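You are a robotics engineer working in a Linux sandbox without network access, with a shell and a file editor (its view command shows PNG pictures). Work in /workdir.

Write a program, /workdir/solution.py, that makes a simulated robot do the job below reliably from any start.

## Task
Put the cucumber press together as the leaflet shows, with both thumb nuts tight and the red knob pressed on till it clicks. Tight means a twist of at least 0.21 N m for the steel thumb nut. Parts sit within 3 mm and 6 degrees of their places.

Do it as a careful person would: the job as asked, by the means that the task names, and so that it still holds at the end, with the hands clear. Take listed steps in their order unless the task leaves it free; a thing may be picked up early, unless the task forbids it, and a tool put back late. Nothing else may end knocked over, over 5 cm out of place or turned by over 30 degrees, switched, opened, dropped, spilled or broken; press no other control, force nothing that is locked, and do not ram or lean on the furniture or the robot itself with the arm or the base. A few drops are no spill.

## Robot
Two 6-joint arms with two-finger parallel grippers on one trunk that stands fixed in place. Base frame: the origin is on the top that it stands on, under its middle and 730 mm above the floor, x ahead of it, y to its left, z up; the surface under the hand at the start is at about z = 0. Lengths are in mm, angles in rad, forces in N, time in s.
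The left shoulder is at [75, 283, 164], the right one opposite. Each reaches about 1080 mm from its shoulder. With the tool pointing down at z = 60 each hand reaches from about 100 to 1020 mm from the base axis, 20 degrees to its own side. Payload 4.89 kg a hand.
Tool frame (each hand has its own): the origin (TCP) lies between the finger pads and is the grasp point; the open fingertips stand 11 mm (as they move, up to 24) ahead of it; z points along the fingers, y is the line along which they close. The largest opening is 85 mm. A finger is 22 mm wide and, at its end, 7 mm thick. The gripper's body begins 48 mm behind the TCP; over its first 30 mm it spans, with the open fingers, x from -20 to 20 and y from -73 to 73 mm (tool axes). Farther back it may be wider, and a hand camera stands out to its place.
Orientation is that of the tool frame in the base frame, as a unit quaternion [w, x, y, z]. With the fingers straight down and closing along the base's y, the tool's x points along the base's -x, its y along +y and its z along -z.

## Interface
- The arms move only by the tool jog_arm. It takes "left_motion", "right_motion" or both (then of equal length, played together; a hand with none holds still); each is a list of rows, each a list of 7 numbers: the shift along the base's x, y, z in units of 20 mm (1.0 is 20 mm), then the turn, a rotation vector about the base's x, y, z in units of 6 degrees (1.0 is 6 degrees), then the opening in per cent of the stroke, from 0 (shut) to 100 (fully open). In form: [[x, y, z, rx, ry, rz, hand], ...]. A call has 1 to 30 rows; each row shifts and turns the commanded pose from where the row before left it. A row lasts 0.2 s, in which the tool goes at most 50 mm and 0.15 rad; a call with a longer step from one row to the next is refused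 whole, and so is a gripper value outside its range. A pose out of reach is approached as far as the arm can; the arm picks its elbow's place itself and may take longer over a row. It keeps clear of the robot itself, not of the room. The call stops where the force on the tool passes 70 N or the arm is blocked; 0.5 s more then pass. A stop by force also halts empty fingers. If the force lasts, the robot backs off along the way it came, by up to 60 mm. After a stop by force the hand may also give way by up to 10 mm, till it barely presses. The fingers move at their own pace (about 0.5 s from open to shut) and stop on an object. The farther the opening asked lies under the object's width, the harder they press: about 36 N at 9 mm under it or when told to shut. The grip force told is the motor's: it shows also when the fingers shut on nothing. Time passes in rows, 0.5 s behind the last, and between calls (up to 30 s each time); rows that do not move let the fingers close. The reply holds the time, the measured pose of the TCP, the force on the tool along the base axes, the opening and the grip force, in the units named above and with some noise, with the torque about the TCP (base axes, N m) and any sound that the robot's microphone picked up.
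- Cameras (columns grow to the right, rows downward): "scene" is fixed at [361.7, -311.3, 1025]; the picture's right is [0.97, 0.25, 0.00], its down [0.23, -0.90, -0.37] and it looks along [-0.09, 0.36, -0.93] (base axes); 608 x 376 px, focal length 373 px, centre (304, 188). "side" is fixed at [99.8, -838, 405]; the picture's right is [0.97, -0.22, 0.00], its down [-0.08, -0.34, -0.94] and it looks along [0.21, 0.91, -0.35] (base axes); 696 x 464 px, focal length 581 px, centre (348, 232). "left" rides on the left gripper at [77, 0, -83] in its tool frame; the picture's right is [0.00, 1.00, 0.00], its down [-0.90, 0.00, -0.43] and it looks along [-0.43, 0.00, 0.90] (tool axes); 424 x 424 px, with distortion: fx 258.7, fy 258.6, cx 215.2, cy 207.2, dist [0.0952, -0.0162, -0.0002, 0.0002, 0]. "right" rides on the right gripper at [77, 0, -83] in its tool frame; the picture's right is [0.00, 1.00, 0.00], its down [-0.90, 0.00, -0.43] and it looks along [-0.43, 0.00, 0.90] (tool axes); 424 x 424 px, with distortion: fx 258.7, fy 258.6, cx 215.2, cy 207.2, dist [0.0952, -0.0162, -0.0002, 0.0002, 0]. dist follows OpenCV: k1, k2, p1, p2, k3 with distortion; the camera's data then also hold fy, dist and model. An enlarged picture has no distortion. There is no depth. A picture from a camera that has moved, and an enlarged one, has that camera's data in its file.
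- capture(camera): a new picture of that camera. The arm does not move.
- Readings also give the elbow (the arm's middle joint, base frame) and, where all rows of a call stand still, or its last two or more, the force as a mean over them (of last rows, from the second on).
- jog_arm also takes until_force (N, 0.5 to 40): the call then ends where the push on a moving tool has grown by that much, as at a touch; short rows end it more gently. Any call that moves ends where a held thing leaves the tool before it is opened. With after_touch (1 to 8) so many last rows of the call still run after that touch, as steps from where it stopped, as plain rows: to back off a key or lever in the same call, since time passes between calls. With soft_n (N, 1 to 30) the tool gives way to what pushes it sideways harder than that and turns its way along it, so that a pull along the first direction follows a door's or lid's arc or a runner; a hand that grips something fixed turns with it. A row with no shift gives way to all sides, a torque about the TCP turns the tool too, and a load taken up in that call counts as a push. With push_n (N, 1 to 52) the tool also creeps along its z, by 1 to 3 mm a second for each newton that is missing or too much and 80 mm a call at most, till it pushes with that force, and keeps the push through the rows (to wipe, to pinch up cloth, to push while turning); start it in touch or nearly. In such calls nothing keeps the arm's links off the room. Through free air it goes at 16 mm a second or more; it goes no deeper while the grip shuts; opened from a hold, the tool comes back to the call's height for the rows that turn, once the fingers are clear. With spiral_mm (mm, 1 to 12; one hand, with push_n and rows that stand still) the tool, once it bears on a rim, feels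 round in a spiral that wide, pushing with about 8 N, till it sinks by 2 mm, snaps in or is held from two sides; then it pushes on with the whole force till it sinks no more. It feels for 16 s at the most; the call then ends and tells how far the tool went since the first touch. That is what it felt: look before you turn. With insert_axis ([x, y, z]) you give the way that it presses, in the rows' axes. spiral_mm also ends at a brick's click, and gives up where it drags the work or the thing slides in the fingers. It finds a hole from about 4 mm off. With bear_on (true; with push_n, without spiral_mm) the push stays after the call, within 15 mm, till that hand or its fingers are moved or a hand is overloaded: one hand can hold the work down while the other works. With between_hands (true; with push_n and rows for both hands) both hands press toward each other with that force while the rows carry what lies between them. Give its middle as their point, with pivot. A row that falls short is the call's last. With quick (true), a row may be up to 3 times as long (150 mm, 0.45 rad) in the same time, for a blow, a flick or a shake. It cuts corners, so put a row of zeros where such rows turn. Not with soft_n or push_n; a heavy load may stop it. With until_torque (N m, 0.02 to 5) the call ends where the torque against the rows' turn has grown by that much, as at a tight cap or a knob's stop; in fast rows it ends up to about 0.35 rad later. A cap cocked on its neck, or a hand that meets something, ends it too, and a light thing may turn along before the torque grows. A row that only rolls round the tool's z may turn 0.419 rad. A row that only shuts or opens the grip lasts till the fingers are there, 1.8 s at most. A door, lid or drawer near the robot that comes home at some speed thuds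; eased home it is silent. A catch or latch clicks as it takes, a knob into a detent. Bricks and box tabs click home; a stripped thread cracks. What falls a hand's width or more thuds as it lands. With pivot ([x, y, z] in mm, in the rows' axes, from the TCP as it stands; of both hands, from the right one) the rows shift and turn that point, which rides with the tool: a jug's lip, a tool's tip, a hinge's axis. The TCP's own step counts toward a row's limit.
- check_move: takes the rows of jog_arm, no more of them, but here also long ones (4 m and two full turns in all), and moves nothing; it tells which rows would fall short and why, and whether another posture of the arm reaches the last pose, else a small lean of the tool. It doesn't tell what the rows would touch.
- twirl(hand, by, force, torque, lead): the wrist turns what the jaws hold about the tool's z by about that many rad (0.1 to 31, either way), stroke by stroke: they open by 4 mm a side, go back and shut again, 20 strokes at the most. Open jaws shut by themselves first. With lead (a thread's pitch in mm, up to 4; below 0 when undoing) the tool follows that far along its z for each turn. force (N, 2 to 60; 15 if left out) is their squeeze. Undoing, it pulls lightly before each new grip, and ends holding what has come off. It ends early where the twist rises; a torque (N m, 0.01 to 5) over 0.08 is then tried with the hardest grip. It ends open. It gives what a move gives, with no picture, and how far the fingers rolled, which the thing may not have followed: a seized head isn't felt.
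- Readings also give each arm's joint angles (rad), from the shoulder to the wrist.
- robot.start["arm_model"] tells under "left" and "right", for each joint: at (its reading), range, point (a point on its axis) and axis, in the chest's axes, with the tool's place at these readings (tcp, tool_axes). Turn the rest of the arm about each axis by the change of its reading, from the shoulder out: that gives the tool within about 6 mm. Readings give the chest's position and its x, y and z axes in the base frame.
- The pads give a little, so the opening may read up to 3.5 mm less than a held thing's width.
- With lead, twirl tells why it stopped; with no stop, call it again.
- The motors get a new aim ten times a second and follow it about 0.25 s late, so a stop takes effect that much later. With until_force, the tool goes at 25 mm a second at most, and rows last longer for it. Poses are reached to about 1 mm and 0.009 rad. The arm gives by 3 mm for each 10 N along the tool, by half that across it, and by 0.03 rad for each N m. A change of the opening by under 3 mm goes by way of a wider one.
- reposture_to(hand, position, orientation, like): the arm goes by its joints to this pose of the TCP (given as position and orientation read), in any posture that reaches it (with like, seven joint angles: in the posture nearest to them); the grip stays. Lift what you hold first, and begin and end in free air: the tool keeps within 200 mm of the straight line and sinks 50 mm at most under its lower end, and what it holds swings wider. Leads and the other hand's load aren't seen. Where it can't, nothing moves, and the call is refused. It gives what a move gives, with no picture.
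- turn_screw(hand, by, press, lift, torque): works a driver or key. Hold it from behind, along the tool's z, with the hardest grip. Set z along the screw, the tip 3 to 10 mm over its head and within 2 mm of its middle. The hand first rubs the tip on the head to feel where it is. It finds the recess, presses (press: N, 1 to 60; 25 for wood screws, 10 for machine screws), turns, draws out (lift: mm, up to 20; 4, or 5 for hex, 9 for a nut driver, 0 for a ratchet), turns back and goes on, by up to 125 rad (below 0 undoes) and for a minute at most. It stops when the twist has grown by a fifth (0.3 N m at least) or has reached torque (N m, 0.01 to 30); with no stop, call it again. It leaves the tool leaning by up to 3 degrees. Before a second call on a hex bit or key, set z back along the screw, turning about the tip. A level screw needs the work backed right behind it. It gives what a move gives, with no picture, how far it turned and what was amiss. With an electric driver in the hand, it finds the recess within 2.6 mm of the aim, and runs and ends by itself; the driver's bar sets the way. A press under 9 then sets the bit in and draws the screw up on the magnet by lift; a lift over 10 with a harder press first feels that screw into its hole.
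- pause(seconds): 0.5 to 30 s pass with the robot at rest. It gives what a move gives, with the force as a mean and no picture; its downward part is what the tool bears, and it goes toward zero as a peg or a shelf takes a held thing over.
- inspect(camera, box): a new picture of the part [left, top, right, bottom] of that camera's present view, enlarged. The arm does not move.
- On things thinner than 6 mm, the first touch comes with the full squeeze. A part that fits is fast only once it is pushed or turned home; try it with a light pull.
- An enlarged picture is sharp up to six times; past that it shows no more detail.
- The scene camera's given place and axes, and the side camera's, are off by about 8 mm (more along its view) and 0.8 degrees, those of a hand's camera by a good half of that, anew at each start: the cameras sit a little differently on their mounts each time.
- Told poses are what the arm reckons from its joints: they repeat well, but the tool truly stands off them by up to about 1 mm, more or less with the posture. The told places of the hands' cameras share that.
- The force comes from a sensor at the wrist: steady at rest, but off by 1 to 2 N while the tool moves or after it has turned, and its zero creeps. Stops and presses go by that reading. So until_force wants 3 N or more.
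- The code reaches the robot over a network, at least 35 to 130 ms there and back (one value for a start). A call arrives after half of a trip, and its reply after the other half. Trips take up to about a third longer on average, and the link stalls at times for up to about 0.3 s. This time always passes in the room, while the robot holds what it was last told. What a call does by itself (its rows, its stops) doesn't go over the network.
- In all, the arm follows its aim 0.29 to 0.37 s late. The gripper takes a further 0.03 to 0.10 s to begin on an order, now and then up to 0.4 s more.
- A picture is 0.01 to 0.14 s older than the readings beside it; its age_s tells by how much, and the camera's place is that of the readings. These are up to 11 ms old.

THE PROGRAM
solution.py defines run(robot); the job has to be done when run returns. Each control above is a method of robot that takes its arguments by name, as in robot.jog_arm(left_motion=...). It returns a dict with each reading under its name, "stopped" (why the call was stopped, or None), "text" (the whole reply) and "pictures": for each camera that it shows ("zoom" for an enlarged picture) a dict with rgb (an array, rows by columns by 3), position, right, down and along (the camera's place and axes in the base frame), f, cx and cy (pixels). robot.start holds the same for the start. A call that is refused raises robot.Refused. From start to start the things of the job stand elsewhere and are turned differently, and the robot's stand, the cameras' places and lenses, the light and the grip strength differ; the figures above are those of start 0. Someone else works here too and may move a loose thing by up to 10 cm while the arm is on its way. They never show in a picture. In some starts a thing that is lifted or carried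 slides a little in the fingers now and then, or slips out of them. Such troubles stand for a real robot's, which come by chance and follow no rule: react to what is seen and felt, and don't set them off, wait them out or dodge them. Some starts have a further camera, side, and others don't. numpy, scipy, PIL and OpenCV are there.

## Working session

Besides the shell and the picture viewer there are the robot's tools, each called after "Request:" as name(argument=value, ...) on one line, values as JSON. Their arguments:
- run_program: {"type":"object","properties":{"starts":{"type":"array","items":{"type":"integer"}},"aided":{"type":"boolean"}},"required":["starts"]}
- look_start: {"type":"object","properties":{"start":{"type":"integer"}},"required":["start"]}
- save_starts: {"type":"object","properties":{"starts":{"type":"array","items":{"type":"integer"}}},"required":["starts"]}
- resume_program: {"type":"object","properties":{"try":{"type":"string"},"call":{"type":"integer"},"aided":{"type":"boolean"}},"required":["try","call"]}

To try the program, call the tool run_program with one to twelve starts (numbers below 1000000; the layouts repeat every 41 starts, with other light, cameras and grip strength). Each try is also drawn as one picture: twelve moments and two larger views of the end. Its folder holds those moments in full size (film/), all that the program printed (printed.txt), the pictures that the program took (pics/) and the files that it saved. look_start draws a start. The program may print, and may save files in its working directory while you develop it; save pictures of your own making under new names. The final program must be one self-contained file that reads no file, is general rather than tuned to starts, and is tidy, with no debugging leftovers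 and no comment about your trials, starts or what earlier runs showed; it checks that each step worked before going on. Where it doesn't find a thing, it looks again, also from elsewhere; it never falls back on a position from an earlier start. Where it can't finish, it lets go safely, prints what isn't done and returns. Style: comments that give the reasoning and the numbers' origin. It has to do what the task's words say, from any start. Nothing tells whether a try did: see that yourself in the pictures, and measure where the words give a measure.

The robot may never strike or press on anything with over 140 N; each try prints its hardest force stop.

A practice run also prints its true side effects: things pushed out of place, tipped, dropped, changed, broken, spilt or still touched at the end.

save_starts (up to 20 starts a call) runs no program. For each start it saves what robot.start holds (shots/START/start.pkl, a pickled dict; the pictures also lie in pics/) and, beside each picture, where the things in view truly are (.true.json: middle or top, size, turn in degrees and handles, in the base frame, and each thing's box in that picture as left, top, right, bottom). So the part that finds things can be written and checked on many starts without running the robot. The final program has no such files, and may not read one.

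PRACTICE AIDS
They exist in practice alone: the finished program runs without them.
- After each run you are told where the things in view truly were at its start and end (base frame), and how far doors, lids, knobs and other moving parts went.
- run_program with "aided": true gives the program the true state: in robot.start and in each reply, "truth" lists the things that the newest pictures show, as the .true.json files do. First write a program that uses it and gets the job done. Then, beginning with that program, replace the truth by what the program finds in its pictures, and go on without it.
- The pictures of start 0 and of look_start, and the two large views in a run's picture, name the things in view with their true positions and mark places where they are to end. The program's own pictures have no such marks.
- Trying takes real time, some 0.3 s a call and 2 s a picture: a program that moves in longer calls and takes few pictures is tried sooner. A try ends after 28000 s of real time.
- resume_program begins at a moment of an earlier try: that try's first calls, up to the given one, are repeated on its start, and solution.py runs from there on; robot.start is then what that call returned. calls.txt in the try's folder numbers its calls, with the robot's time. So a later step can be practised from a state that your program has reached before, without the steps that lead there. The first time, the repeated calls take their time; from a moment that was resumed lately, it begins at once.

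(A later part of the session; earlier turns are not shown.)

```bash
cd /workdir; ls; ls dev dev/src; cat dev/L; dev/L 037_start105 1 400 | grep -E "SEARCH|RECOG|PRINT|NEW" | head -80
```

```text
dev
pics
runs
shots
solution.py
start0
view
dev:
L
build.py
c1.py
d1.py
d2.py
d3.py
d4.py
d5.py
drop.py
e.py
g1.py
g2.py
h1.py
h2.py
h3.py
hue.py
land.py
lay.py
m.py
mont.py
mounts.pkl
n1.py
n2.py
p12.py
p2.py
p3.py
p5.py
peek.py
pv.py
r1.py
r2.py
r3.py
r4.py
reg.py
sab.py
sab2.py
show.py
slides.py
src
src_v1
src_v2
src_v3
src_v4
src_v5
src_v6
src_v7
sub.py
summ.py
t1.py
t10.py
t2.py
t3.py
t4.py
t5.py
t6.py
t7.py
t8.py
t9.py
tr.py
u.py
v.py
wrap.py
x0.py

dev/src:
a_head.py
b_parts.py
c_vision.py
d_arm.py
e_job.py
#!/bin/bash
# usage: L run from to
awk -v a=${2:-0} -v b=${3:-99999} '{if($1 ~ /^[0-9]+$/) n=$1; if(n>=a&&n<=b) print}' /workdir/runs/$1/log.txt | sed 's/jog_a //; s/ ey[0-9]*//; s/stopped in row//; s/(right hand)://; s/(left hand)://; s/, /,/g; s/  */ /g' | cut -c1-${4:-210}
 SEARCH plunger [11,12,15,16,19,20] [array([ 259.,-122., 0.])] 0.6s
 SEARCH juice cup [11,12,15,16,19,20] [array([93.,58., 0.])] 0.5s
 SEARCH barrel [11,12,15,16,19,20] [array([ 294.,-294., 0.]),array([268., -2., 0.])] 1.0s
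 SEARCH thumb nut [11,12,15,16,19,20] [array([ 354.,-143., 0.]),array([ 392.,-191., 0.]),array([331.,228., 0.]),array([213.,259., 0.])] 0.7s
 SEARCH juice cup [11,12,15,16,19,20] [array([98.,64., 0.])] 0.4s
 SEARCH barrel [11,12,15,16,19,20] [array([ 290.,-300., 0.]),array([273., 4., 0.])] 0.7s
 SEARCH thumb nut [11,12,15,16,19,20] [array([ 350.,-150., 0.]),array([ 388.,-198., 0.]),array([335.,235., 0.]),array([218.,265., 0.])] 0.7s
 SEARCH base [11,12,15,16,19,20] [array([ 137.,-109., 0.]),array([ 138.,-136., 0.])] 4.1s
 SEARCH juice cup [11,12,15,16,19,20] [array([98.,64., 0.])] 0.4s
 RECOG juice cup [106,103] [98. 64.] tilt 0 q0.94 [98.4 63.5 12.4] TRUE juice cup [98.0,64.0,13.0] tilt 0
 SEARCH plunger [11,12,15,16,19,20] [array([ 263.,-115., 0.])] 0.4s
 SEARCH shelf [11,12,15,16,19,20] [array([256.,165., 12.])] 8.2s
 RECOG shelf [145,142] [256. 165.] tilt 0 q0.91 [255.8 164.6 14.3] TRUE press shelf [255.0,166.0,15.0] tilt 0
 SEARCH plunger [11,12,15,16,19,20] [array([ 263.,-115., 0.])] 0.5s
 SEARCH strainer [11,12,15,16,19,20] [array([ 265.,-113., 0.])] 0.9s
 RECOG strainer [185,182] [ 265. -113.] NONE TRUE press plunger [263.0,-114.0,47.0] tilt 0
PRINT Setback: the strainer was not found within reach.
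 SEARCH plunger [188,189,192,193,196,197] [array([ 263.,-114., 0.]),array([-78., 29., -0.]),array([ -4.,-253., 0.])] 0.7s
 NEW [array([ 337.,-554.]),array([ 411.,-553.]),array([ 12.,-305.]),array([ 268.,-322.])]
 SEARCH strainer [188,189,192,193,196,197] [array([ 263.,-113., 0.])] 0.9s
 RECOG strainer [218,215] [ 263. -113.] NONE TRUE press plunger [263.0,-114.0,47.0] tilt 0
 RECOG strainer [227,224] [ 268. -322.] NONE TRUE press barrel [292.0,-300.0,30.0] tilt 0
 RECOG strainer [236,233] [ 337. -554.] NONE TRUE cell cap [340.0,-565.0,13.0] tilt 0
 RECOG strainer [242,239] [ 411. -553.] NONE TRUE cell cap [415.0,-565.0,13.0] tilt 0
 RECOG strainer [267,248] [ 12. -305.] NONE TRUE palm knob [230.0,-381.0,13.0] tilt 0
PRINT Setback: the strainer was not found within reach.
 SEARCH plunger [273,274,277,278,281,282] [array([ 263.,-115., 0.])] 0.7s
 NEW [array([ 569.,-315.]),array([ 62.,-172.]),array([ 99.,-170.]),array([ 62.,-49.])]
 SEARCH strainer [273,274,277,278,281,282] [array([ 266.,-112., 0.])] 0.6s
 RECOG strainer [303,300] [ 266. -112.] NONE TRUE press plunger [263.0,-114.0,47.0] tilt 0
 RECOG strainer [311,308] [ 62. -172.] NONE TRUE press base [138.0,-109.0,76.0] tilt 0
 RECOG strainer [317,314] [ 99. -170.] NONE TRUE press base [138.0,-109.0,76.0] tilt 0
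 RECOG strainer [325,322] [ 62. -49.] NONE TRUE juice cup [138.0,-108.0,25.0] tilt 0
 RECOG strainer [331,328] [ 569. -315.] NONE TRUE steel thumb nut [390.0,-198.0,8.0] tilt 0
PRINT Setback: the strainer was not found within reach.
 SEARCH plunger [335,336,339,340,343,344] [array([ 263.,-115., 0.])] 0.6s
 NEW [array([ 99.,-170.])]
 SEARCH strainer [335,336,339,340,343,344] [array([ 265.,-113., 0.])] 0.8s
 RECOG strainer [365,362] [ 265. -113.] NONE TRUE press plunger [263.0,-114.0,47.0] tilt 0
 RECOG strainer [373,370] [ 99. -170.] NONE TRUE press base [138.0,-109.0,76.0] tilt 0
PRINT Setback: the strainer was not found within reach.
 SEARCH plunger [378,379,382,383,386,387] [array([ 263.,-115., 0.]),array([ -6.,-254., 0.]),array([-78., 29., 0.])] 0.6s
 NEW [array([ 337.,-554.]),array([ 412.,-554.]),array([ 11.,-307.]),array([ 268.,-322.])]
 SEARCH strainer [378,379,382,383,386,387] [array([ 263.,-114., 0.])] 0.8s
```

```bash
cd /workdir; cat dev/src/a_head.py dev/src/b_parts.py dev/src/c_vision.py
```

```text
"""Put the cucumber press together as its leaflet shows.

Onto the base go, in this order: juice cup, shelf, strainer (sieve up), barrel, plunger (disc down),
yoke, two thumb nuts and the red knob.

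Everything is found with the hand cameras, by fitting outlines of the parts to enlarged pictures.
The fits of the press leave less play than the cameras' mounts are off, so the mounts are calibrated
first. Each part is then looked at from two places, gripped, measured again in the fingers, lowered
onto its seat under a force limit and checked there in two new pictures. The nuts are turned until
the wrist feels more than the twist asked for, and the knob is pressed until it is heard to click.

A check that fails raises Setback. The hands then withdraw, and the step begins anew with a look
over the table, so that a part that was moved or has slipped is found where it now lies.

Lengths are in mm, angles in rad. Poses are 4 x 4 matrices, in the base frame unless told otherwise.
"""
from dataclasses import dataclass
from functools import cached_property, partial
from itertools import product
from operator import itemgetter
from typing import NamedTuple

import cv2
import numpy as np
from scipy import ndimage
from scipy.optimize import least_squares
from scipy.spatial.transform import Rotation


# ---------------------------------------------------------------- geometry

def pose(place=(0, 0, 0), turn=(0, 0, 0)):
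    """A 4 x 4 pose from a place and a rotation vector."""
    matrix = np.eye(4)
    matrix[:3, :3] = cv2.Rodrigues(np.array(turn, float))[0]
    matrix[:3, 3] = place
    return matrix


def upright(place, yaw=0.0):
    return pose(place, (0, 0, yaw))


def raised(frame, by):
    return pose((0, 0, by)) @ frame


def apply(frame, points):
    return np.asarray(points, float) @ frame[:3, :3].T + frame[:3, 3]


def turn_of(frame):
    return Rotation.from_matrix(frame[:3, :3]).as_rotvec()


def yaw_of(frame):
    """Heading of a frame, told by its y axis (for a tool, the line along which it closes)."""
    return np.arctan2(-frame[0, 1], frame[1, 1])


def tilt_of(frame):
    return np.arccos(np.clip(frame[2, 2], -1, 1))


def blend(start, goal, share):
    """The pose at a share of the straight way from one pose to another."""
    place = start[:3, 3]
    return pose(place + share * (goal[:3, 3] - place), share * turn_of(goal @ inv(start))) @ pose(-place) @ start


def apart(one, other):
    """The level distance between two poses."""
    return norm((one - other)[:2, 3])


def distinct(frames):
    """The poses without those that repeat an earlier one's place."""
    kept = []
    for frame in frames:
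        if all(apart(frame, other) > 20 for other in kept):
            kept.append(frame)
    return kept


def wrap(angle):
    return (angle + np.pi) % (2 * np.pi) - np.pi


def heading(angle):
    return np.stack([np.cos(angle), np.sin(angle), np.zeros_like(angle)], -1)


def angles(count, span=2 * np.pi):
    return np.arange(count) * span / count


def around(frame, *radii):
    """A pose, and six more on each of some level circles round it."""
    return [frame, *(pose(shift) @ frame for radius in radii for shift in radius * heading(angles(6)))]


def grid(xs, ys, zs=(0,)):
    return np.stack(np.meshgrid(xs, ys, zs), -1).reshape(-1, 3).astype(float)


inv = np.linalg.inv
norm = np.linalg.norm


# ------------------------------------------------------------------- parts

# A tint is a set of weights on log R, log G and log B, so that the strength and the colour of
# the light drop out of its steps. Each edge names tints of which one is higher inside than outside.
STEEL, NOT_STEEL = (-0.65, 0.0, 1.0), (0.65, 0.0, -1.0)
GREEN, RED = (-1.0, 1.0, 0.0), (1.0, -1.0, 0.0)
BRIGHT, DARK = (0.15, 0.2, 0.25), (-0.15, -0.2, -0.25)
YELLOW = (0.0, 1.1, -0.6)


def rings(*circles, x=0.0):
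    """Points on level circles, each given as (radius, height)."""
    return np.concatenate([r * heading(angles(48)) + (x, 0, z) for r, z in circles])


def slab(length, width, *heights):
    return grid((-length / 2, length / 2), (-width / 2, width / 2), heights)


def joined(*pieces):
    """A turned shape with steps: convex pieces, each given as the same number of circles."""
    return np.stack([rings(*circles) for circles in pieces])


def middle_of(points):
    return points.reshape(-1, 3).mean(0)


@dataclass(eq=False)
class Part:
    """A part in its own frame: z up from the middle of its foot, x along a bar."""
    name: str
    edges: list                 # each: points whose outline shows in a picture, then its tints
    body: np.ndarray            # points whose convex hull holds the part
    details: tuple = ()         # edges that show only from close by
    falls: tuple = ()           # each: a tilt at which it may rest after a fall, then the edges that show
    hue: tuple = (0.0, -0.1)    # log R/G and log B/G of its surface
    bar: bool = False           # oblong, so that its heading matters
    rests: tuple = (0,)         # heights at which its foot may lie, the usual one first
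    width: float = 0            # where it is gripped
    tips: float = 0             # height of the fingertips over its foot in that grip
    waist: float = 0            # height at which it is gripped when it has fallen over
    seat: float = 0             # height of its foot once it is put on the press
    entry: float = 0            # height of its foot where it first can touch the press
    floor: float = 0            # how low the fingertips may go beside it there

    @property
    def height(self):
        return self.body[:, 2].max()

    @property
    def close_edges(self):
        """Its edges against any ground: before other steel, only the brightness steps."""
        return [(*edge, BRIGHT, DARK) for edge in (*self.edges, *self.details)]

    @cached_property
    def lies(self):
        """The ways it may rest on the table, upright first."""
        return [Lie(self, 0, *self.edges), *(Lie(self, *fall) for fall in self.falls)]


class Lie:
    """A part at rest at some tilt, in a frame that stands upright on the table under its middle."""

    def __init__(self, part, tilt, *edges):
        turn = pose(turn=(tilt, 0, 0) if part.bar else (0, tilt, 0))
        origin = (*apply(turn, middle_of(edges[0][0]))[:2], apply(turn, part.body)[:, 2].min())
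        self.part, self.tilt = part, tilt
        self.pose = inv(pose(origin)) @ turn    # of the part in that frame
        self.body = apply(self.pose, part.body)
        self.edges = [(apply(self.pose, points), *tints) for points, *tints in edges]
        self.details = () if tilt else part.details
        self.oblong = part.bar or 0 < tilt < np.pi
        # The share of its outline that has to show. Steel on its side mirrors the table, so half may be missing.
        self.proof = 0.58 if tilt in (0, np.pi) else 0.45 if STEEL in edges[0][1:] else 0.8
        self.headings = angles(30, np.pi) if part.bar else angles(36 if self.oblong else 1)


# Sizes are those of the parts as measured in enlarged pictures. The posts stand 120 mm apart on
# a plate 12 mm thick; each has a collar up to 52, a column up to 129 and an M8 stud up to 153.
# The seats follow from stacking the parts on these. Each grip is as deep as the table allows,
# so that a part that slides by some millimetres is still held.
POSTS = (-60.0, 60.0)
STUD_TOP = 153.0
NUT_HOME = 139.0    # the top of the yoke
LEAD = 1.25         # pitch of an M8 thread
SIDE, HEAD = np.pi / 2, np.pi       # the tilts of a part on its side and on its head

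PLATE = np.concatenate([slab(169.4, 105, 3, 9), slab(165, 109.2, 3, 9), slab(166, 106, 0.4, 11.6)])
STUDS = [(rings((3.2, STUD_TOP), x=x), STEEL, BRIGHT, DARK) for x in POSTS]
BASE = Part('base', [(PLATE, STEEL)], PLATE, hue=(-0.3, -0.2), bar=True)

BOWL = rings((26, 0), (28, 2), (28, 25.5)), YELLOW
CUP = Part('juice cup', [BOWL], rings((28, 0), (28, 26)), [(rings((25, 25.5)), DARK)], [(SIDE, BOWL), (HEAD, BOWL)],
           hue=(0.25, -1.0), width=56, tips=7, waist=14, seat=12, entry=18, floor=20)

SHELF = Part('shelf', [(slab(152, 56, 6), STEEL), (rings((18.5, 6)), NOT_STEEL, DARK),
                       *[(rings((7.75, 6), x=x), NOT_STEEL, DARK) for x in POSTS]], slab(152, 56, 0, 6),
             bar=True, rests=(12, 0), width=56, tips=-7, seat=52, entry=STUD_TOP, floor=47)

RIM, SIEVE = (rings((29, 16), (29, 26)), STEEL), (rings((24, 32)), STEEL)
FUNNEL = joined([(6, 0), (18, 11), (18, 32)], [(29, 16), (29, 21), (29, 26)]), STEEL, BRIGHT
STRAINER = Part('strainer', [RIM, SIEVE], rings((6, 0), (29, 16), (29, 26), (24, 32)), (),
                [(np.arctan2(16, 23), RIM, SIEVE), (SIDE, FUNNEL), (HEAD, RIM)],
                width=58, tips=14, waist=21, seat=42, entry=58, floor=59)

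TUBE = rings((29, 0), (29, 60))
BARREL = Part('barrel', [(rings((28.7, 60)), STEEL), (rings((26, 58.5)), DARK)], TUBE, (),
              [(SIDE, (TUBE, STEEL, BRIGHT))], width=58, tips=30, waist=30, seat=68, entry=74)

PIN = [(rings(*circles), STEEL, BRIGHT, DARK) for circles in ([(3.2, 94)], [(3.2, 94), (4.8, 92)], [(7, 81)])]
STAMP = joined([(23.5, 0), (25.5, 2), (25.5, 13.5)], [(6.5, 12), (6.5, 45), (6.5, 82)]), STEEL, BRIGHT
PLUNGER = Part('plunger', [(rings((25.5, 2), (25.4, 12.5)), STEEL)], rings((25.5, 0), (25.5, 14), (5, 94)), PIN,
               [(np.arctan2(80, -20), STAMP)], width=14, tips=57, waist=45, seat=74, entry=128, floor=129)

BEAM = slab(152, 34, 0, 10), GREEN
BORES = [(rings((radius, 10), x=x), RED) for x, radius in ((-60, 4.75), (0, 7.6), (60, 4.75))]
YOKE = Part('yoke', [BEAM], BEAM[0], BORES, [(SIDE, BEAM)],
            hue=(-0.3, -0.2), bar=True, rests=(12, 0), width=34, tips=-3, seat=129, entry=168, floor=129)

KNURL = joined([(10, 0), (10, 6)], [(14.5, 5), (14.5, 16)]), STEEL, BRIGHT, DARK
NUT = Part('thumb nut', [(rings((13.7, 16)), STEEL), (rings((4.3, 16)), DARK)], rings((10, 0), (15, 5), (15, 16)), (),
           [(SIDE, KNURL), (HEAD, (rings((13.7, 5)), STEEL), (rings((4.5, 0.5)), DARK))],
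           width=30, tips=3, waist=10, seat=147, entry=STUD_TOP)

DOME = rings((11, 0), (21, 6), (21, 18), (17.5, 23), (8.5, 26)), RED
KNOB = Part('knob', [DOME], DOME[0], (), [(SIDE, DOME), (HEAD, DOME, (rings((5.5, 0.5)), DARK))],
            hue=(1.05, -0.1), width=42, tips=3, waist=13, seat=157, entry=168)


# ------------------------------------------------------------------ vision

class Camera:
    """A hand camera; `mount` leads from the place it is told to have to its true one."""

    def __init__(self):
        self.mount = np.eye(4)

    def calibrate(self, sights, mark):
        """Choose the mount with which the lines of sight to a mark all meet at the mark's height.

        `sights` are pairs of a view and the mark's pixel in it. Returns by how far each still misses.
        """
        def misses(values):
            mount, place = pose(values[:3], values[3:6] / 500), mark + (*values[6:], 0)
            return np.array([(view.project(place, mount) - pixel) / view.scale(mark) for view, pixel in sights])

        # A mount is off by some 5 mm and 0.01 rad, a line of sight by 0.3 mm.
        values = least_squares(lambda values: np.append(misses(values) / 0.3, values[:6] / 5),
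                               np.zeros(8), loss='soft_l1', f_scale=2).x
        self.mount = pose(values[:3], values[3:6] / 500)
        return norm(misses(values), axis=1)


class View:
    """An enlarged (hence undistorted) picture with its camera's pose."""

    def __init__(self, picture, camera):
        self.camera = camera
        self.told = pose(picture['position'])
        self.told[:3, :3] = np.transpose([picture[axis] for axis in ('right', 'down', 'along')])
        self.focal = picture['f']
        self.centre = np.array([picture['cx'], picture['cy']])
        # The 12 grey levels added keep the grain of dark areas from growing in the logarithm.
        self.log = np.log(np.asarray(picture['rgb'], np.float32) + 12)
        self.clear = np.zeros(self.log.shape[:2], np.uint8)
        self.clear[3:-3, 3:-3] = 1
        self.cache = {}

    @property
    def eye(self):
        return self.told @ self.camera.mount

    def project(self, points, mount=None):
        """Pixels of points in the base frame."""
        eye = self.eye if mount is None else self.told @ mount
        local = (points - eye[:3, 3]) @ eye[:3, :3]
        return self.centre + self.focal * local[..., :2] / np.maximum(local[..., 2:], 1)

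    def scale(self, point):
        """Pixels to the millimetre at a point."""
        return self.focal / max((point - self.eye[:3, 3]) @ self.eye[:3, 2], 1)

    def hide(self, points):
        """Mark what lies behind the convex hull of `points` as not seen."""
        hull = cv2.convexHull(np.int32(np.clip(self.project(points), -9999, 9999)))
        cv2.fillConvexPoly(self.clear, hull, 0)

    def shows(self, points):
        return sample(self.clear, self.project(points)) > 0

    def clutter(self):
        """Mask of all that is not bare table: it has another hue than the wood, or sharp edges."""
        if 'clutter' not in self.cache:
            soft = cv2.GaussianBlur(self.log, (0, 0), 1.5)
            hue = soft[..., ::2] - soft[..., 1:2]
            brown = hue[(hue[..., 0] > 0.08) & (hue[..., 1] < -0.2)]
            wood = np.median(brown, 0) if len(brown) else (0.25, -0.4)
            mask = (norm(hue - wood, axis=2) > 0.2) | (norm(self.slope(BRIGHT, 1.0), axis=2) > 0.15)
            self.cache['clutter'] = cv2.morphologyEx(np.uint8(mask), cv2.MORPH_CLOSE, np.ones((7, 7)))
        return self.cache['clutter']

    def slope(self, tint, blur):
        """Gradient of a tint, scaled so that a sharp edge reads as the height of its step."""
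        if (tint, blur) not in self.cache:
            image = cv2.GaussianBlur(self.log @ np.float32(tint), (0, 0), blur)
            self.cache[tint, blur] = np.dstack(np.gradient(image)[::-1]) * np.float32(2.5 * np.hypot(blur, 1))
        return self.cache[tint, blur]

    def outline(self, points, count):
        """Evenly spread points on the outline of a convex shape or of joined ones, and its inward normals there."""
        if points.ndim > 2:
            spread, normals = map(np.array, zip(*(self.outline(piece, count) for piece in points)))
            pixels = self.project(spread)
            covered = (((pixels[:, :, None, None] - pixels) * normals).sum(-1) > 0.5).all(-1).any(-1)
            return spread[~covered], normals[~covered]
        pixels = self.project(points)
        hull = cv2.convexHull(np.float32(pixels), returnPoints=False)[:, 0]
        hull = np.append(hull, hull[0])
        sides = np.diff(pixels[hull], axis=0)
        lengths = norm(sides, axis=1) + 1e-9
        ends = np.cumsum(lengths)
        along = (np.arange(count) + 0.5) / count * ends[-1]
        side = np.searchsorted(ends, along)
        rest = ((ends[side] - along) / lengths[side])[:, None]
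        spread = rest * points[hull[side]] + (1 - rest) * points[hull[side + 1]]
        return spread, sides[side, ::-1] * (-1, 1) / lengths[side, None]


def sample(image, pixels):
    table = np.float32(pixels).reshape(-1, pixels.shape[-2], 2)
    return cv2.remap(image, table, None, cv2.INTER_LINEAR).reshape(pixels.shape[:-1] + image.shape[2:])


def occupied(views, points, unseen=True):
    """Whether something may stand at each point: no picture shows bare table behind it or under it."""
    bare, seen = False, False
    for view in views:
        for spots in (points, points * (1, 1, 0)):
            bare = bare | (view.shows(spots) & (sample(view.clutter(), view.project(spots)) == 0))
        seen = seen | view.shows(points * (1, 1, 0))
    return ~bare & (seen | unseen)


class Trace:
    """A model outline, `inset` mm inward, and the edge found for it in one picture, up to `reach` mm to either side."""

    def __init__(self, view, points, tints, reach, inset=0.0):
        self.view, self.scale = view, view.scale(middle_of(points))
        self.points, self.normals = view.outline(points, 64)
        pixels = view.project(self.points) + inset * self.scale * self.normals
        steps = np.linspace(-1, 1, 41) * max(reach * self.scale, 2.5)
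        across = pixels[:, None] + steps[:, None] * self.normals[:, None]
        rise = np.max([(sample(view.slope(tint, 1.0), across) * self.normals[:, None]).sum(-1)
                       for tint in tints], 0)
        peaks = rise[:, 1:-1] * (rise[:, 1:-1] >= rise[:, :-2]) * (rise[:, 1:-1] > rise[:, 2:])
        best = (peaks * (1 - 0.5 * (steps[1:-1] / steps[-1]) ** 2)).argmax(1)
        each = np.arange(len(best))
        before, top, after = (rise[each, best + k] for k in range(3))
        between = np.clip((after - before) / (4 * top - 2 * (before + after) + 1e-9), -1, 1)
        self.found = pixels + (steps[best + 1] + between * (steps[1] - steps[0]))[:, None] * self.normals
        self.shown = view.shows(self.points)
        # Wood grain makes steps of up to 0.05, a part's edge mostly over 0.15.
        self.weight = np.clip((peaks[each, best] - 0.05) / 0.1, 0, 1) * self.shown
        # The models are good to 0.3 mm, a found edge to 0.6 px.
        self.noise = max(0.3 * self.scale, 0.6)

    def misfit(self, inset, motion=np.eye(4)):
        pixels = self.view.project(apply(motion, self.points))
        return (((pixels - self.found) * self.normals).sum(1) + inset * self.scale) / self.noise


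def support(views, edges, frame, insets):
    """The share of a model's visible edges that the pictures bear out."""
    seen = shown = 0
    for view in views:
        for (points, *tints), inset in zip(edges, insets):
            trace = Trace(view, apply(frame, points), tints, 1.0, inset)
            seen += (trace.weight * (abs(trace.misfit(inset)) < 2.5)).sum()
            shown += trace.shown.sum()
    return seen / max(shown, 24 * len(edges))


def fit(views, edges, guess, freedom, reaches=(6, 3, 1.5, 1.5)):
    """Move a model from `guess` until its edges lie on those in the pictures.

    `freedom` tells by how much the guess may be off, along and about its own axes. A chamfer
    looks like either of its faces as the light falls, so each edge may also lie some 0.3 mm
    farther in or out all round. Returns the pose and its support.
    """
    freedom = np.append(freedom, [0.3] * len(edges))
    basis = np.diag(freedom)[freedom > 0]
    values, unit = np.zeros(len(basis)), np.eye(len(basis))

    def unpack(values):
        shift, turn, insets = np.split(values @ basis, (3, 6))
        return guess @ pose(shift, turn), insets

    def misfits(values):
        moved, insets = unpack(values)
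        motion = moved @ inv(frame)
        return np.concatenate([trace.misfit(insets[index], motion) for index, trace in traces])

    frame, insets = unpack(values)
    for reach in reaches:
        traces = [(index, Trace(view, apply(frame, points), tints, reach, insets[index]))
                  for view in views for index, (points, *tints) in enumerate(edges)]
        weights = np.concatenate([trace.weight for _, trace in traces])
        for softness in np.array([3, 1.5, 0.8, 0.8]) * reach:
            now = misfits(values)
            slopes = np.array([misfits(values + 1e-3 * nudge) - now for nudge in unit]) / 1e-3
            weighted = slopes * weights / (1 + (now / softness) ** 2) ** 2
            # Neighbouring edge points err alike, so ten of them count as one against the guess.
            values = values - np.linalg.solve(weighted @ slopes.T + 10 * unit, weighted @ now + 10 * values)
        frame, insets = unpack(values)
    return frame, support(views, edges, frame, insets)


def best_fit(views, edges, guesses, freedom):
    """Fit from several guesses. The first is the likeliest, so another has to do clearly better."""
    fits = [fit(views, edges, guess, freedom, (2, 1.2, 0.8)) for guess in guesses]
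    best = max(fits, key=itemgetter(1))
    return best if best[1] > fits[0][1] + 0.05 else fits[0]


def hunt(views, edges, details, guesses, freedom, reaches=(6, 3)):
    """Fit from rough guesses, then from all round the best result, which may have one edge on another or on a gleam."""
    def best(guesses, reaches):
        roughs = (fit(views, edges, guess, freedom, reaches)[0] for guess in guesses)
        return max((fit(views, [*edges, *details], rough, freedom, (4, 2, 1.5)) for rough in roughs), key=itemgetter(1))

    frame, _ = best(guesses, reaches)
    rises = (0, -7, 7) if freedom[2] > 5 else (0,)
    return best([guess for rise in rises for guess in around(raised(frame, rise), 5, 10)], (3,))


def spot(view, lie):
    """Rough poses at which a picture may show a part that lies so on the table."""
    tile, step = 60, 4
    shifts = grid(*[np.arange(-tile / 2, tile / 2, step)] * 2)
    tiles = grid(np.arange(-60, 661, tile), np.arange(-630, 631, tile), lie.part.rests[:1])
    middle = middle_of(lie.edges[0][0])
    taken = sample(view.clutter() * view.clear, view.project(tiles[:, None] + shifts + middle)).any(1)
    blur = round(2.0 * view.focal / view.eye[2, 3], 1)
    edges = []
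    for points, tint, *_ in lie.edges[:2]:
        slope = view.slope(tint, blur)
        edges.append((points, slope / (norm(slope, axis=2, keepdims=True) + 0.08) * view.clear[..., None]))
    hits = []
    for place in tiles[taken]:
        frames = [upright(place, yaw) for yaw in lie.headings]
        scores = np.zeros((len(frames), len(shifts)))
        for score, frame in zip(scores, frames):
            for points, ways in edges:
                points, normals = view.outline(apply(frame, points), 24)
                score += (sample(ways, view.project(points + shifts[:, None])) * normals).sum((1, 2))
        turn, shift = np.unravel_index(scores.argmax(), scores.shape)
        hits.append((scores.max(), pose(shifts[shift]) @ frames[turn]))
    return [frame for _, frame in sorted(hits, key=lambda hit: -hit[0])[:4]]


def coloured(view, lie, frame):
    """Whether the picture has the part's hue inside its outline."""
    rim = view.outline(apply(frame, lie.edges[0][0]), 40)[0]
    inside = np.concatenate([rim.mean(0) + size * (rim - rim.mean(0)) for size in (0.7, 0.9)])
    colour = sample(view.log, view.project(inside))
    # A colour cast shifts a hue by up to 0.25, and glare may wash a strong one out by half or more.
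    off = norm(colour[:, ::2] - colour[:, 1:2] - lie.part.hue, axis=1)
    return np.mean(off < max(0.35, 0.55 * norm(lie.part.hue))) > 0.25


def search(views, part):
    """Poses at which the pictures show a part upright on the table, the clearest first."""
    found, lie, turn = [], part.lies[0], 0.2 * part.bar
    for view in views:
        for rough in spot(view, lie):
            frame, _ = fit([view], part.edges, rough, (10, 10, 6, 0, 0, turn), (6, 3, 1.5))
            # From one place the height is vague: move along the line of sight to the nearest that can be.
            sight = apply(frame, middle_of(part.edges[0][0])) - view.eye[:3, 3]
            rise = min(np.subtract(part.rests, frame[2, 3]), key=abs)
            frame = pose(sight * rise / sight[2]) @ frame
            frame, share = fit([view], part.edges, frame, (10, 10, 0, 0, 0, turn), (2, 1.5))
            share *= view.shows(view.outline(apply(frame, part.edges[0][0]), 40)[0]).mean()
            if share > 0.4 and coloured(view, lie, frame):
                found.append((share, frame))
    # A real thing shows at the same place from everywhere; a drawing on the leaflet does not.
    scores = [share + 0.1 * min(sum(apart(frame, other) < 20 for _, other in found), 2) for share, frame in found]
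    return distinct(found[index][1] for index in np.argsort(scores)[::-1])


def newcomers(views, earlier):
    """Places where the earlier pictures showed bare table and these show a thing, whatever its shape."""
    xs, ys = np.arange(0, 590, 3), np.arange(-560, 530, 3)
    table = grid(xs, ys, (10,)).reshape(len(ys), len(xs), 3)
    new = ndimage.binary_fill_holes(occupied(views, table, False) & ~occupied(earlier, table, False))
    labels, count = ndimage.label(ndimage.binary_opening(new, np.ones((3, 3))))
    # A nut on its side, the smallest case, covers some 40 of these 3 mm cells.
    patches = [table[labels == label] for label in range(1, count + 1)]
    return [upright(patch.mean(0) * (1, 1, 0)) for patch in patches if len(patch) > 20]


def recognise(views, lies, near):
    """Which of these ways a part lies and where, from a picture from above and one from aside; else None."""
    found = []
    for lie in lies:
        # At first sight, a fallen part looks much the same at several headings.
        yaws, turn = angles(8 if lie.oblong and lie.tilt else 1), 0.4 * lie.oblong
        roughs = [rough for rough in spot(views[0], lie) if apart(rough, near) < 50][:2]
        trials = [(rest, (10, 10, 1, 0, 0, turn)) for rest in lie.part.rests] + [(8, (10, 10, 10, 0.3, 0.3, turn))]
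        for height, freedom in trials if roughs else ():
            guesses = [rough @ upright((0, 0, height - rough[2, 3]), yaw) for rough in roughs for yaw in yaws]
            frame, share = hunt(views, lie.edges, lie.details, guesses, freedom)
            grounded = apart(frame, near) < 65 and -3 < apply(frame, lie.body)[:, 2].min() < 17
            if grounded and share > lie.proof and coloured(views[0], lie, frame):
                # It is less likely to lean on something, or to lie on the base, than to rest level.
                unusual = tilt_of(frame) > 0.01 or abs(np.subtract(lie.part.rests, frame[2, 3])).min() > 3
                # A second edge speaks for a lie if it shows, and against it if it does not.
                found.append(((share - 0.5) * min(len([*lie.edges, *lie.details]), 2) - 0.12 * unusual, lie, frame))
    return max(found, key=itemgetter(0))[1:] if found else None
```

```bash
cd /workdir; cat dev/src/d_arm.py
```

```text
# -------------------------------------------------------------------- arms

DOWN = np.diag([-1.0, 1.0, -1.0, 1.0])      # the tool pointing down at heading 0
LENS = np.array([[0, -0.903, -0.43, 77], [1, 0, 0, 0], [0, -0.43, 0.903, -83], [0, 0, 0, 1]])   # in the tool frame
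CRUISE = 225.0      # a TCP height at which the fingers clear the finished press, 183 mm high
ALOFT = 295.0       # one at which they clear the leaflet too, 265 mm high
ELBOW_ROOM = 490.0  # the y up to which an elbow keeps off the wall on the left


class Setback(Exception):
    """A step did not go as meant."""


def fingertip(width):
    """How far the fingertips stand ahead of the TCP: they swing on links 57.5 mm long."""
    return np.sqrt(57.5 ** 2 - (width / 2 - 5.5) ** 2) - 33


def finger(width, side, margin=0.0):
    """Points that outline a finger and its links, in the tool frame."""
    tip, half = fingertip(width), width / 2
    levels = ((11, half + 7, tip), (11, half + 14, tip - 10), (14, half + 20, tip - 37), (20, 73, -48))
    return np.concatenate([grid((-x - margin, 0, x + margin), (side * half, side * (y + margin)), (z,))
                           for x, y, z in levels])


def hand(width, margin):
    """Points on the fingers, the camera, the plug opposite it, the gripper's body and the wrist."""
    ys = (-12 - margin, 12 + margin)
    body = [(38 + margin, z) for z in (-100, -125, -150)] + [(55 + margin, z) for z in (-190, -240, -290)]
    return np.concatenate([finger(width, -1, margin), finger(width, 1, margin), rings(*body)[::4],
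                           grid((62, 80, 95 + margin), ys, (-80, -115)), grid((-55 - margin,), ys, (-86, -125))])


def line(start, goal, step):
    """Poses along a straight way, at most `step` mm and just under a row's 0.15 rad apart."""
    count = int(max(norm((goal - start)[:3, 3]) / step, norm(turn_of(goal @ inv(start))) / 0.145)) + 1
    return [blend(start, goal, share) for share in np.arange(1, count + 1) / count]


def helix(start, by, sink=0.0):
    """Poses along a roll about the tool's axis, at most 0.4 rad apart; a positive roll tightens."""
    shares = np.linspace(0, 1, int(abs(by) / 0.4) + 2)[1:]
    return [start @ upright((0, 0, share * sink), share * by) for share in shares]


class Posture(NamedTuple):
    wrist: np.ndarray   # level offset of the wrist from the shoulder
    swing: float        # heading of the arm's plane
    span: float         # from the shoulder to the forearm's end
    leftmost: float     # y of the elbow or of the forearm's end
    end: np.ndarray     # place of the forearm's end


class Arm:
    def __init__(self, robot, name, readings):
        self.robot, self.name, self.readings = robot, name, readings
        self.side = 1 if name == 'left' else -1
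        self.shoulder = np.add(robot.start['arm_model'][name]['point'][0], robot.start['chest position'])
        self.camera = Camera()
        self.outmost = np.pi    # how far it may swing out to its own side
        self.aim = self.tool    # the commanded pose, from which rows count
        self.opening = 85.0     # of the fingers while they are empty
        self.clicked = False    # whether a click has been heard since this was last reset
        self.part = None        # what it holds
        self.grip = None        # that part's pose in the tool frame

    def call(self, control, **arguments):
        try:
            reply = getattr(self.robot, control)(**arguments)
        except self.robot.Refused as refusal:
            raise Setback(f'the robot refused a call ({refusal})') from refusal
        self.readings.update(reply)
        self.clicked |= any(sound in reply['text'].partition('heard')[2] for sound in ('snap', 'click'))
        return reply

    def read(self, what):
        return np.array(self.readings[f'{self.name}_{what}'])

    @property
    def tool(self):
        return pose(self.read('position'), Rotation.from_quat(np.roll(self.read('orientation'), -1)).as_rotvec())

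    @property
    def held(self):
        return self.tool @ self.grip

    def posture(self, tool):
        """How the arm stands for a pose. Its links are 425 and 392 mm long; its wrist, 242 mm behind
        the TCP, is set off by 134 mm to the side and by 100 mm across the tool."""
        wrist = apply(tool, (0, 0, -242)) - self.shoulder
        swing = np.arctan2(wrist[1], wrist[0]) + self.side * np.arcsin(134 / max(norm(wrist[:2]), 134))
        lean = np.arctan2(tool[:3, 2] @ heading(swing), -tool[2, 2])
        out, up = wrist @ heading(swing) - 100 * np.cos(lean), wrist[2] - 100 * np.sin(lean)
        span = np.hypot(out, up)
        rise = np.arctan2(up, out) + np.arccos(min((425 ** 2 + span ** 2 - 392 ** 2) / (850 * span), 1))
        leftmost = self.shoulder[1] + max(425 * np.cos(rise) * np.sin(swing), out * np.sin(swing))
        return Posture(wrist * (1, 1, 0), swing, span, leftmost, self.shoulder + out * heading(swing) + (0, 0, up))

    def links(self, tool):
        """Points on the axes from the forearm's end to the wrist. The housings reach 60 mm from them."""
        posture = self.posture(tool)
        corner = posture.end - 134 * self.side * heading(posture.swing + np.pi / 2)
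        return np.concatenate([np.linspace(corner, end, 4) for end in (posture.end, apply(tool, (0, 0, -242)))])

    def strain(self, tool):
        """How awkward a pose is: under 1 it is easy, from 100 on it is ruled out."""
        wrist, swing, span, leftmost, (_, _, lowest) = self.posture(tool)
        near, roll = norm(wrist), abs(wrap(yaw_of(tool) - swing))
        # Stretched, folded up, rolled to the wrist's stop at 3.05 rad, or sweeping over the things.
        if span > 808 or near < 215 or roll > 2.9 or lowest < 130 or self.side * swing > self.outmost + 0.01:
            return 100.0
        # The cost grows toward those limits. The right arm has no wall beside it, so it wins a tie.
        return (max(span - 770, 0) / 20 + max(270 - near, 0) / 20 + max(roll - 2.5, 0) + 0.03 * roll
                + max(170 - lowest, 0) / 20 + max(leftmost - ELBOW_ROOM, 0) / 4 + 0.2 * (self.side > 0))

    def rows(self, frames):
        rows, last = [], self.aim
        for frame in frames:
            shift, turn = (frame - last)[:3, 3] / 20, np.degrees(turn_of(frame @ inv(last))) / 6
            rows.append([*shift.tolist(), *turn.tolist(), 0 if self.part else self.opening / 0.85])
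            last = frame
        return rows

    def can_follow(self, frames):
        sparse = [frames[index] for index in np.unique(np.linspace(0, len(frames) - 1, 30, dtype=int))]
        return 'fall short' not in self.call('check_move', **{self.name + '_motion': self.rows(sparse)})['text']

    def follow(self, frames, **options):
        """Pass through the poses, a row for each. False if the arm was stopped on the way."""
        for first in range(0, len(frames), 30):
            start, chunk = self.aim, frames[first:first + 30]
            reply = self.call('jog_arm', **{self.name + '_motion': self.rows(chunk)}, **options)
            self.aim = chunk[-1]
            if "row's line" in reply['text']:
                # A touch leaves the command on its line, as far along as the tool got.
                way = (self.aim - start)[:3, 3]
                self.aim = blend(start, self.aim, np.clip((self.tool - start)[:3, 3] @ way / (way @ way + 1e-6), 0, 1))
            elif reply['stopped'] or 'out of reach' in reply['text']:
                self.aim = self.tool
            if self.part and self.read('width') < self.part.width / 2:
                name, self.part = self.part.name, None
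                raise Setback(f'the {name} slipped out of the hand')
            if reply['stopped'] or norm((self.aim - chunk[-1])[:3, 3]) > 5:
                return False
        return True

    def move(self, goal, step=25, **options):
        return self.follow(line(self.aim, goal, step), **options)

    def open_to(self, width):
        self.opening = float(np.clip(width, 0, 85))
        self.call('jog_arm', **{self.name + '_motion': [[0] * 6 + [self.opening / 0.85]]})

    def mind(self, places):
        """Keep the shoulder off tall things. Its housing juts 210 mm inward, 62 mm to either side at their height."""
        offsets = [(place - self.shoulder)[:2] for place in places]
        self.outmost = min([np.arctan2(self.side * y, x) + np.arccos(62 / max(np.hypot(x, y), 62))
                            for x, y in offsets if np.hypot(x, y) < 220], default=np.pi)

    def within_reach(self, tool):
        """The pose, drawn toward the shoulder, away from it or round it as far as the arm needs."""
        for _ in range(4):
            out, swing, span, leftmost, _ = self.posture(tool)
            # A hand that comes close to its shoulder sends the elbow back, toward the wall.
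            cramped = max(250 - norm(out), 1.3 * (leftmost - ELBOW_ROOM) * (swing < 0), 0)
            turn = upright((0, 0, 0), self.side * min(self.outmost - self.side * swing, 0))
            tool = pose(apply(turn, out) * (1 + (cramped - max(span - 800, 0)) / norm(out)) - out) @ tool
        return tool

    def route(self, goal, height, via=()):
        """Up to `height`, across and down to the goal, without the wrist passing its stop."""
        ends = [self.within_reach(raised(end, max(height - end[2, 3], 0))) for end in (self.aim, goal)]
        rolls = [wrap(yaw_of(end) - self.posture(end).swing) for end in ends]
        leans = [turn_of(upright((0, 0, 0), -yaw_of(end)) @ end @ DOWN) for end in ends]
        corners = np.array([ends[0][:3, 3], *via, ends[1][:3, 3]])
        across = []
        for share in np.linspace(0, 1, 201):
            place = [np.interp(share, np.linspace(0, 1, len(corners)), axis) for axis in corners.T]
            lean = pose(turn=leans[0] + share * (leans[1] - leans[0])) @ DOWN
            frame = upright(place, yaw_of(across[-1] if across else ends[0])) @ lean
            yaw = self.posture(self.within_reach(frame)).swing + rolls[0] + share * (rolls[1] - rolls[0])
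            across.append(self.within_reach(upright(place, yaw) @ lean))
        pace = 30 if self.part else 40
        frames = line(self.aim, ends[0], pace)
        for frame in across:
            if norm((frame - frames[-1])[:3, 3]) > pace - 5 or norm(turn_of(frame @ inv(frames[-1]))) > 0.11:
                frames += line(frames[-1], frame, 45)
        return frames + line(frames[-1], ends[1], pace) + line(ends[1], goal, pace)

    def way(self, goal, height):
        """A route to a pose that the arm can follow, straight or by the middle of the table; else None."""
        middle = np.array((400, (self.aim[1, 3] + goal[1, 3]) / 4, max(height, min(self.aim[2, 3], goal[2, 3]))))
        options = [(height, []), (height, [middle])]
        if not self.part:
            # Where the other arm is overhead, an empty hand may duck.
            options.append((CRUISE, np.minimum([self.aim[:3, 3], middle], (np.inf, np.inf, ALOFT - 20))))
        return next(filter(self.can_follow, (self.route(goal, *option) for option in options)), None)

    def travel(self, goal, height=CRUISE):
        """Go to a pose over the top of everything. False, with nothing moved, if there is no way."""
        frames = self.way(goal, height)
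        if not frames:
            return False
        # A row at rest lets the arm settle, so that a picture agrees with the readings.
        if not self.follow(frames + [goal]):
            raise Setback(f'the {self.name} arm met something on its way')
        # Stops leave the command a little off where it is thought to be. The readings show
        # that, but they also wander by half a millimetre, so they count only in part.
        self.aim = blend(goal, self.tool, 0.4)
        return True

    def park(self):
        """Up high and turned inward, where neither it nor its shoulder is in the other arm's way."""
        goal = upright(self.shoulder + (60, -290 * self.side, 530), -self.side) @ DOWN
        if norm((goal - self.tool)[:3, 3]) > 20 and not self.travel(goal, ALOFT):
            raise Setback(f'the {self.name} arm cannot get out of the way')

    def picture(self, box, held=False):
        """An enlarged picture, without the fingers; without the held part too, unless it is of that."""
        reply = self.call('inspect', camera=self.name, box=[int(side) for side in box])
        view = View(reply['pictures']['zoom'], self.camera)
        for side in (-1, 1):
            view.hide(apply(self.tool, finger(self.read('width'), side)))
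        if self.part and not held:
            view.hide(apply(self.held, self.part.body))
        return view

    def pixels(self, tool, points):
        """Where points show in the camera's whole picture, to a few pixels."""
        local = apply(inv(tool @ LENS @ self.camera.mount), points)
        flat = local[:, :2] / np.maximum(local[:, 2:], 1)
        return (215, 207) + 259 * flat * (1 + 0.08 * np.minimum((flat ** 2).sum(1, keepdims=True), 2))

    def close_up(self, points, held=False):
        """An enlarged picture of these points."""
        pixels = np.clip(self.pixels(self.tool, points), 0, 424)
        half = np.clip(np.ptp(pixels, axis=0).max() / 2 + 18, 36, 212)
        middle = np.clip((pixels.min(0) + pixels.max(0)) / 2, half, 424 - half)
        return self.picture([*(middle - half), *(middle + half)], held)
```

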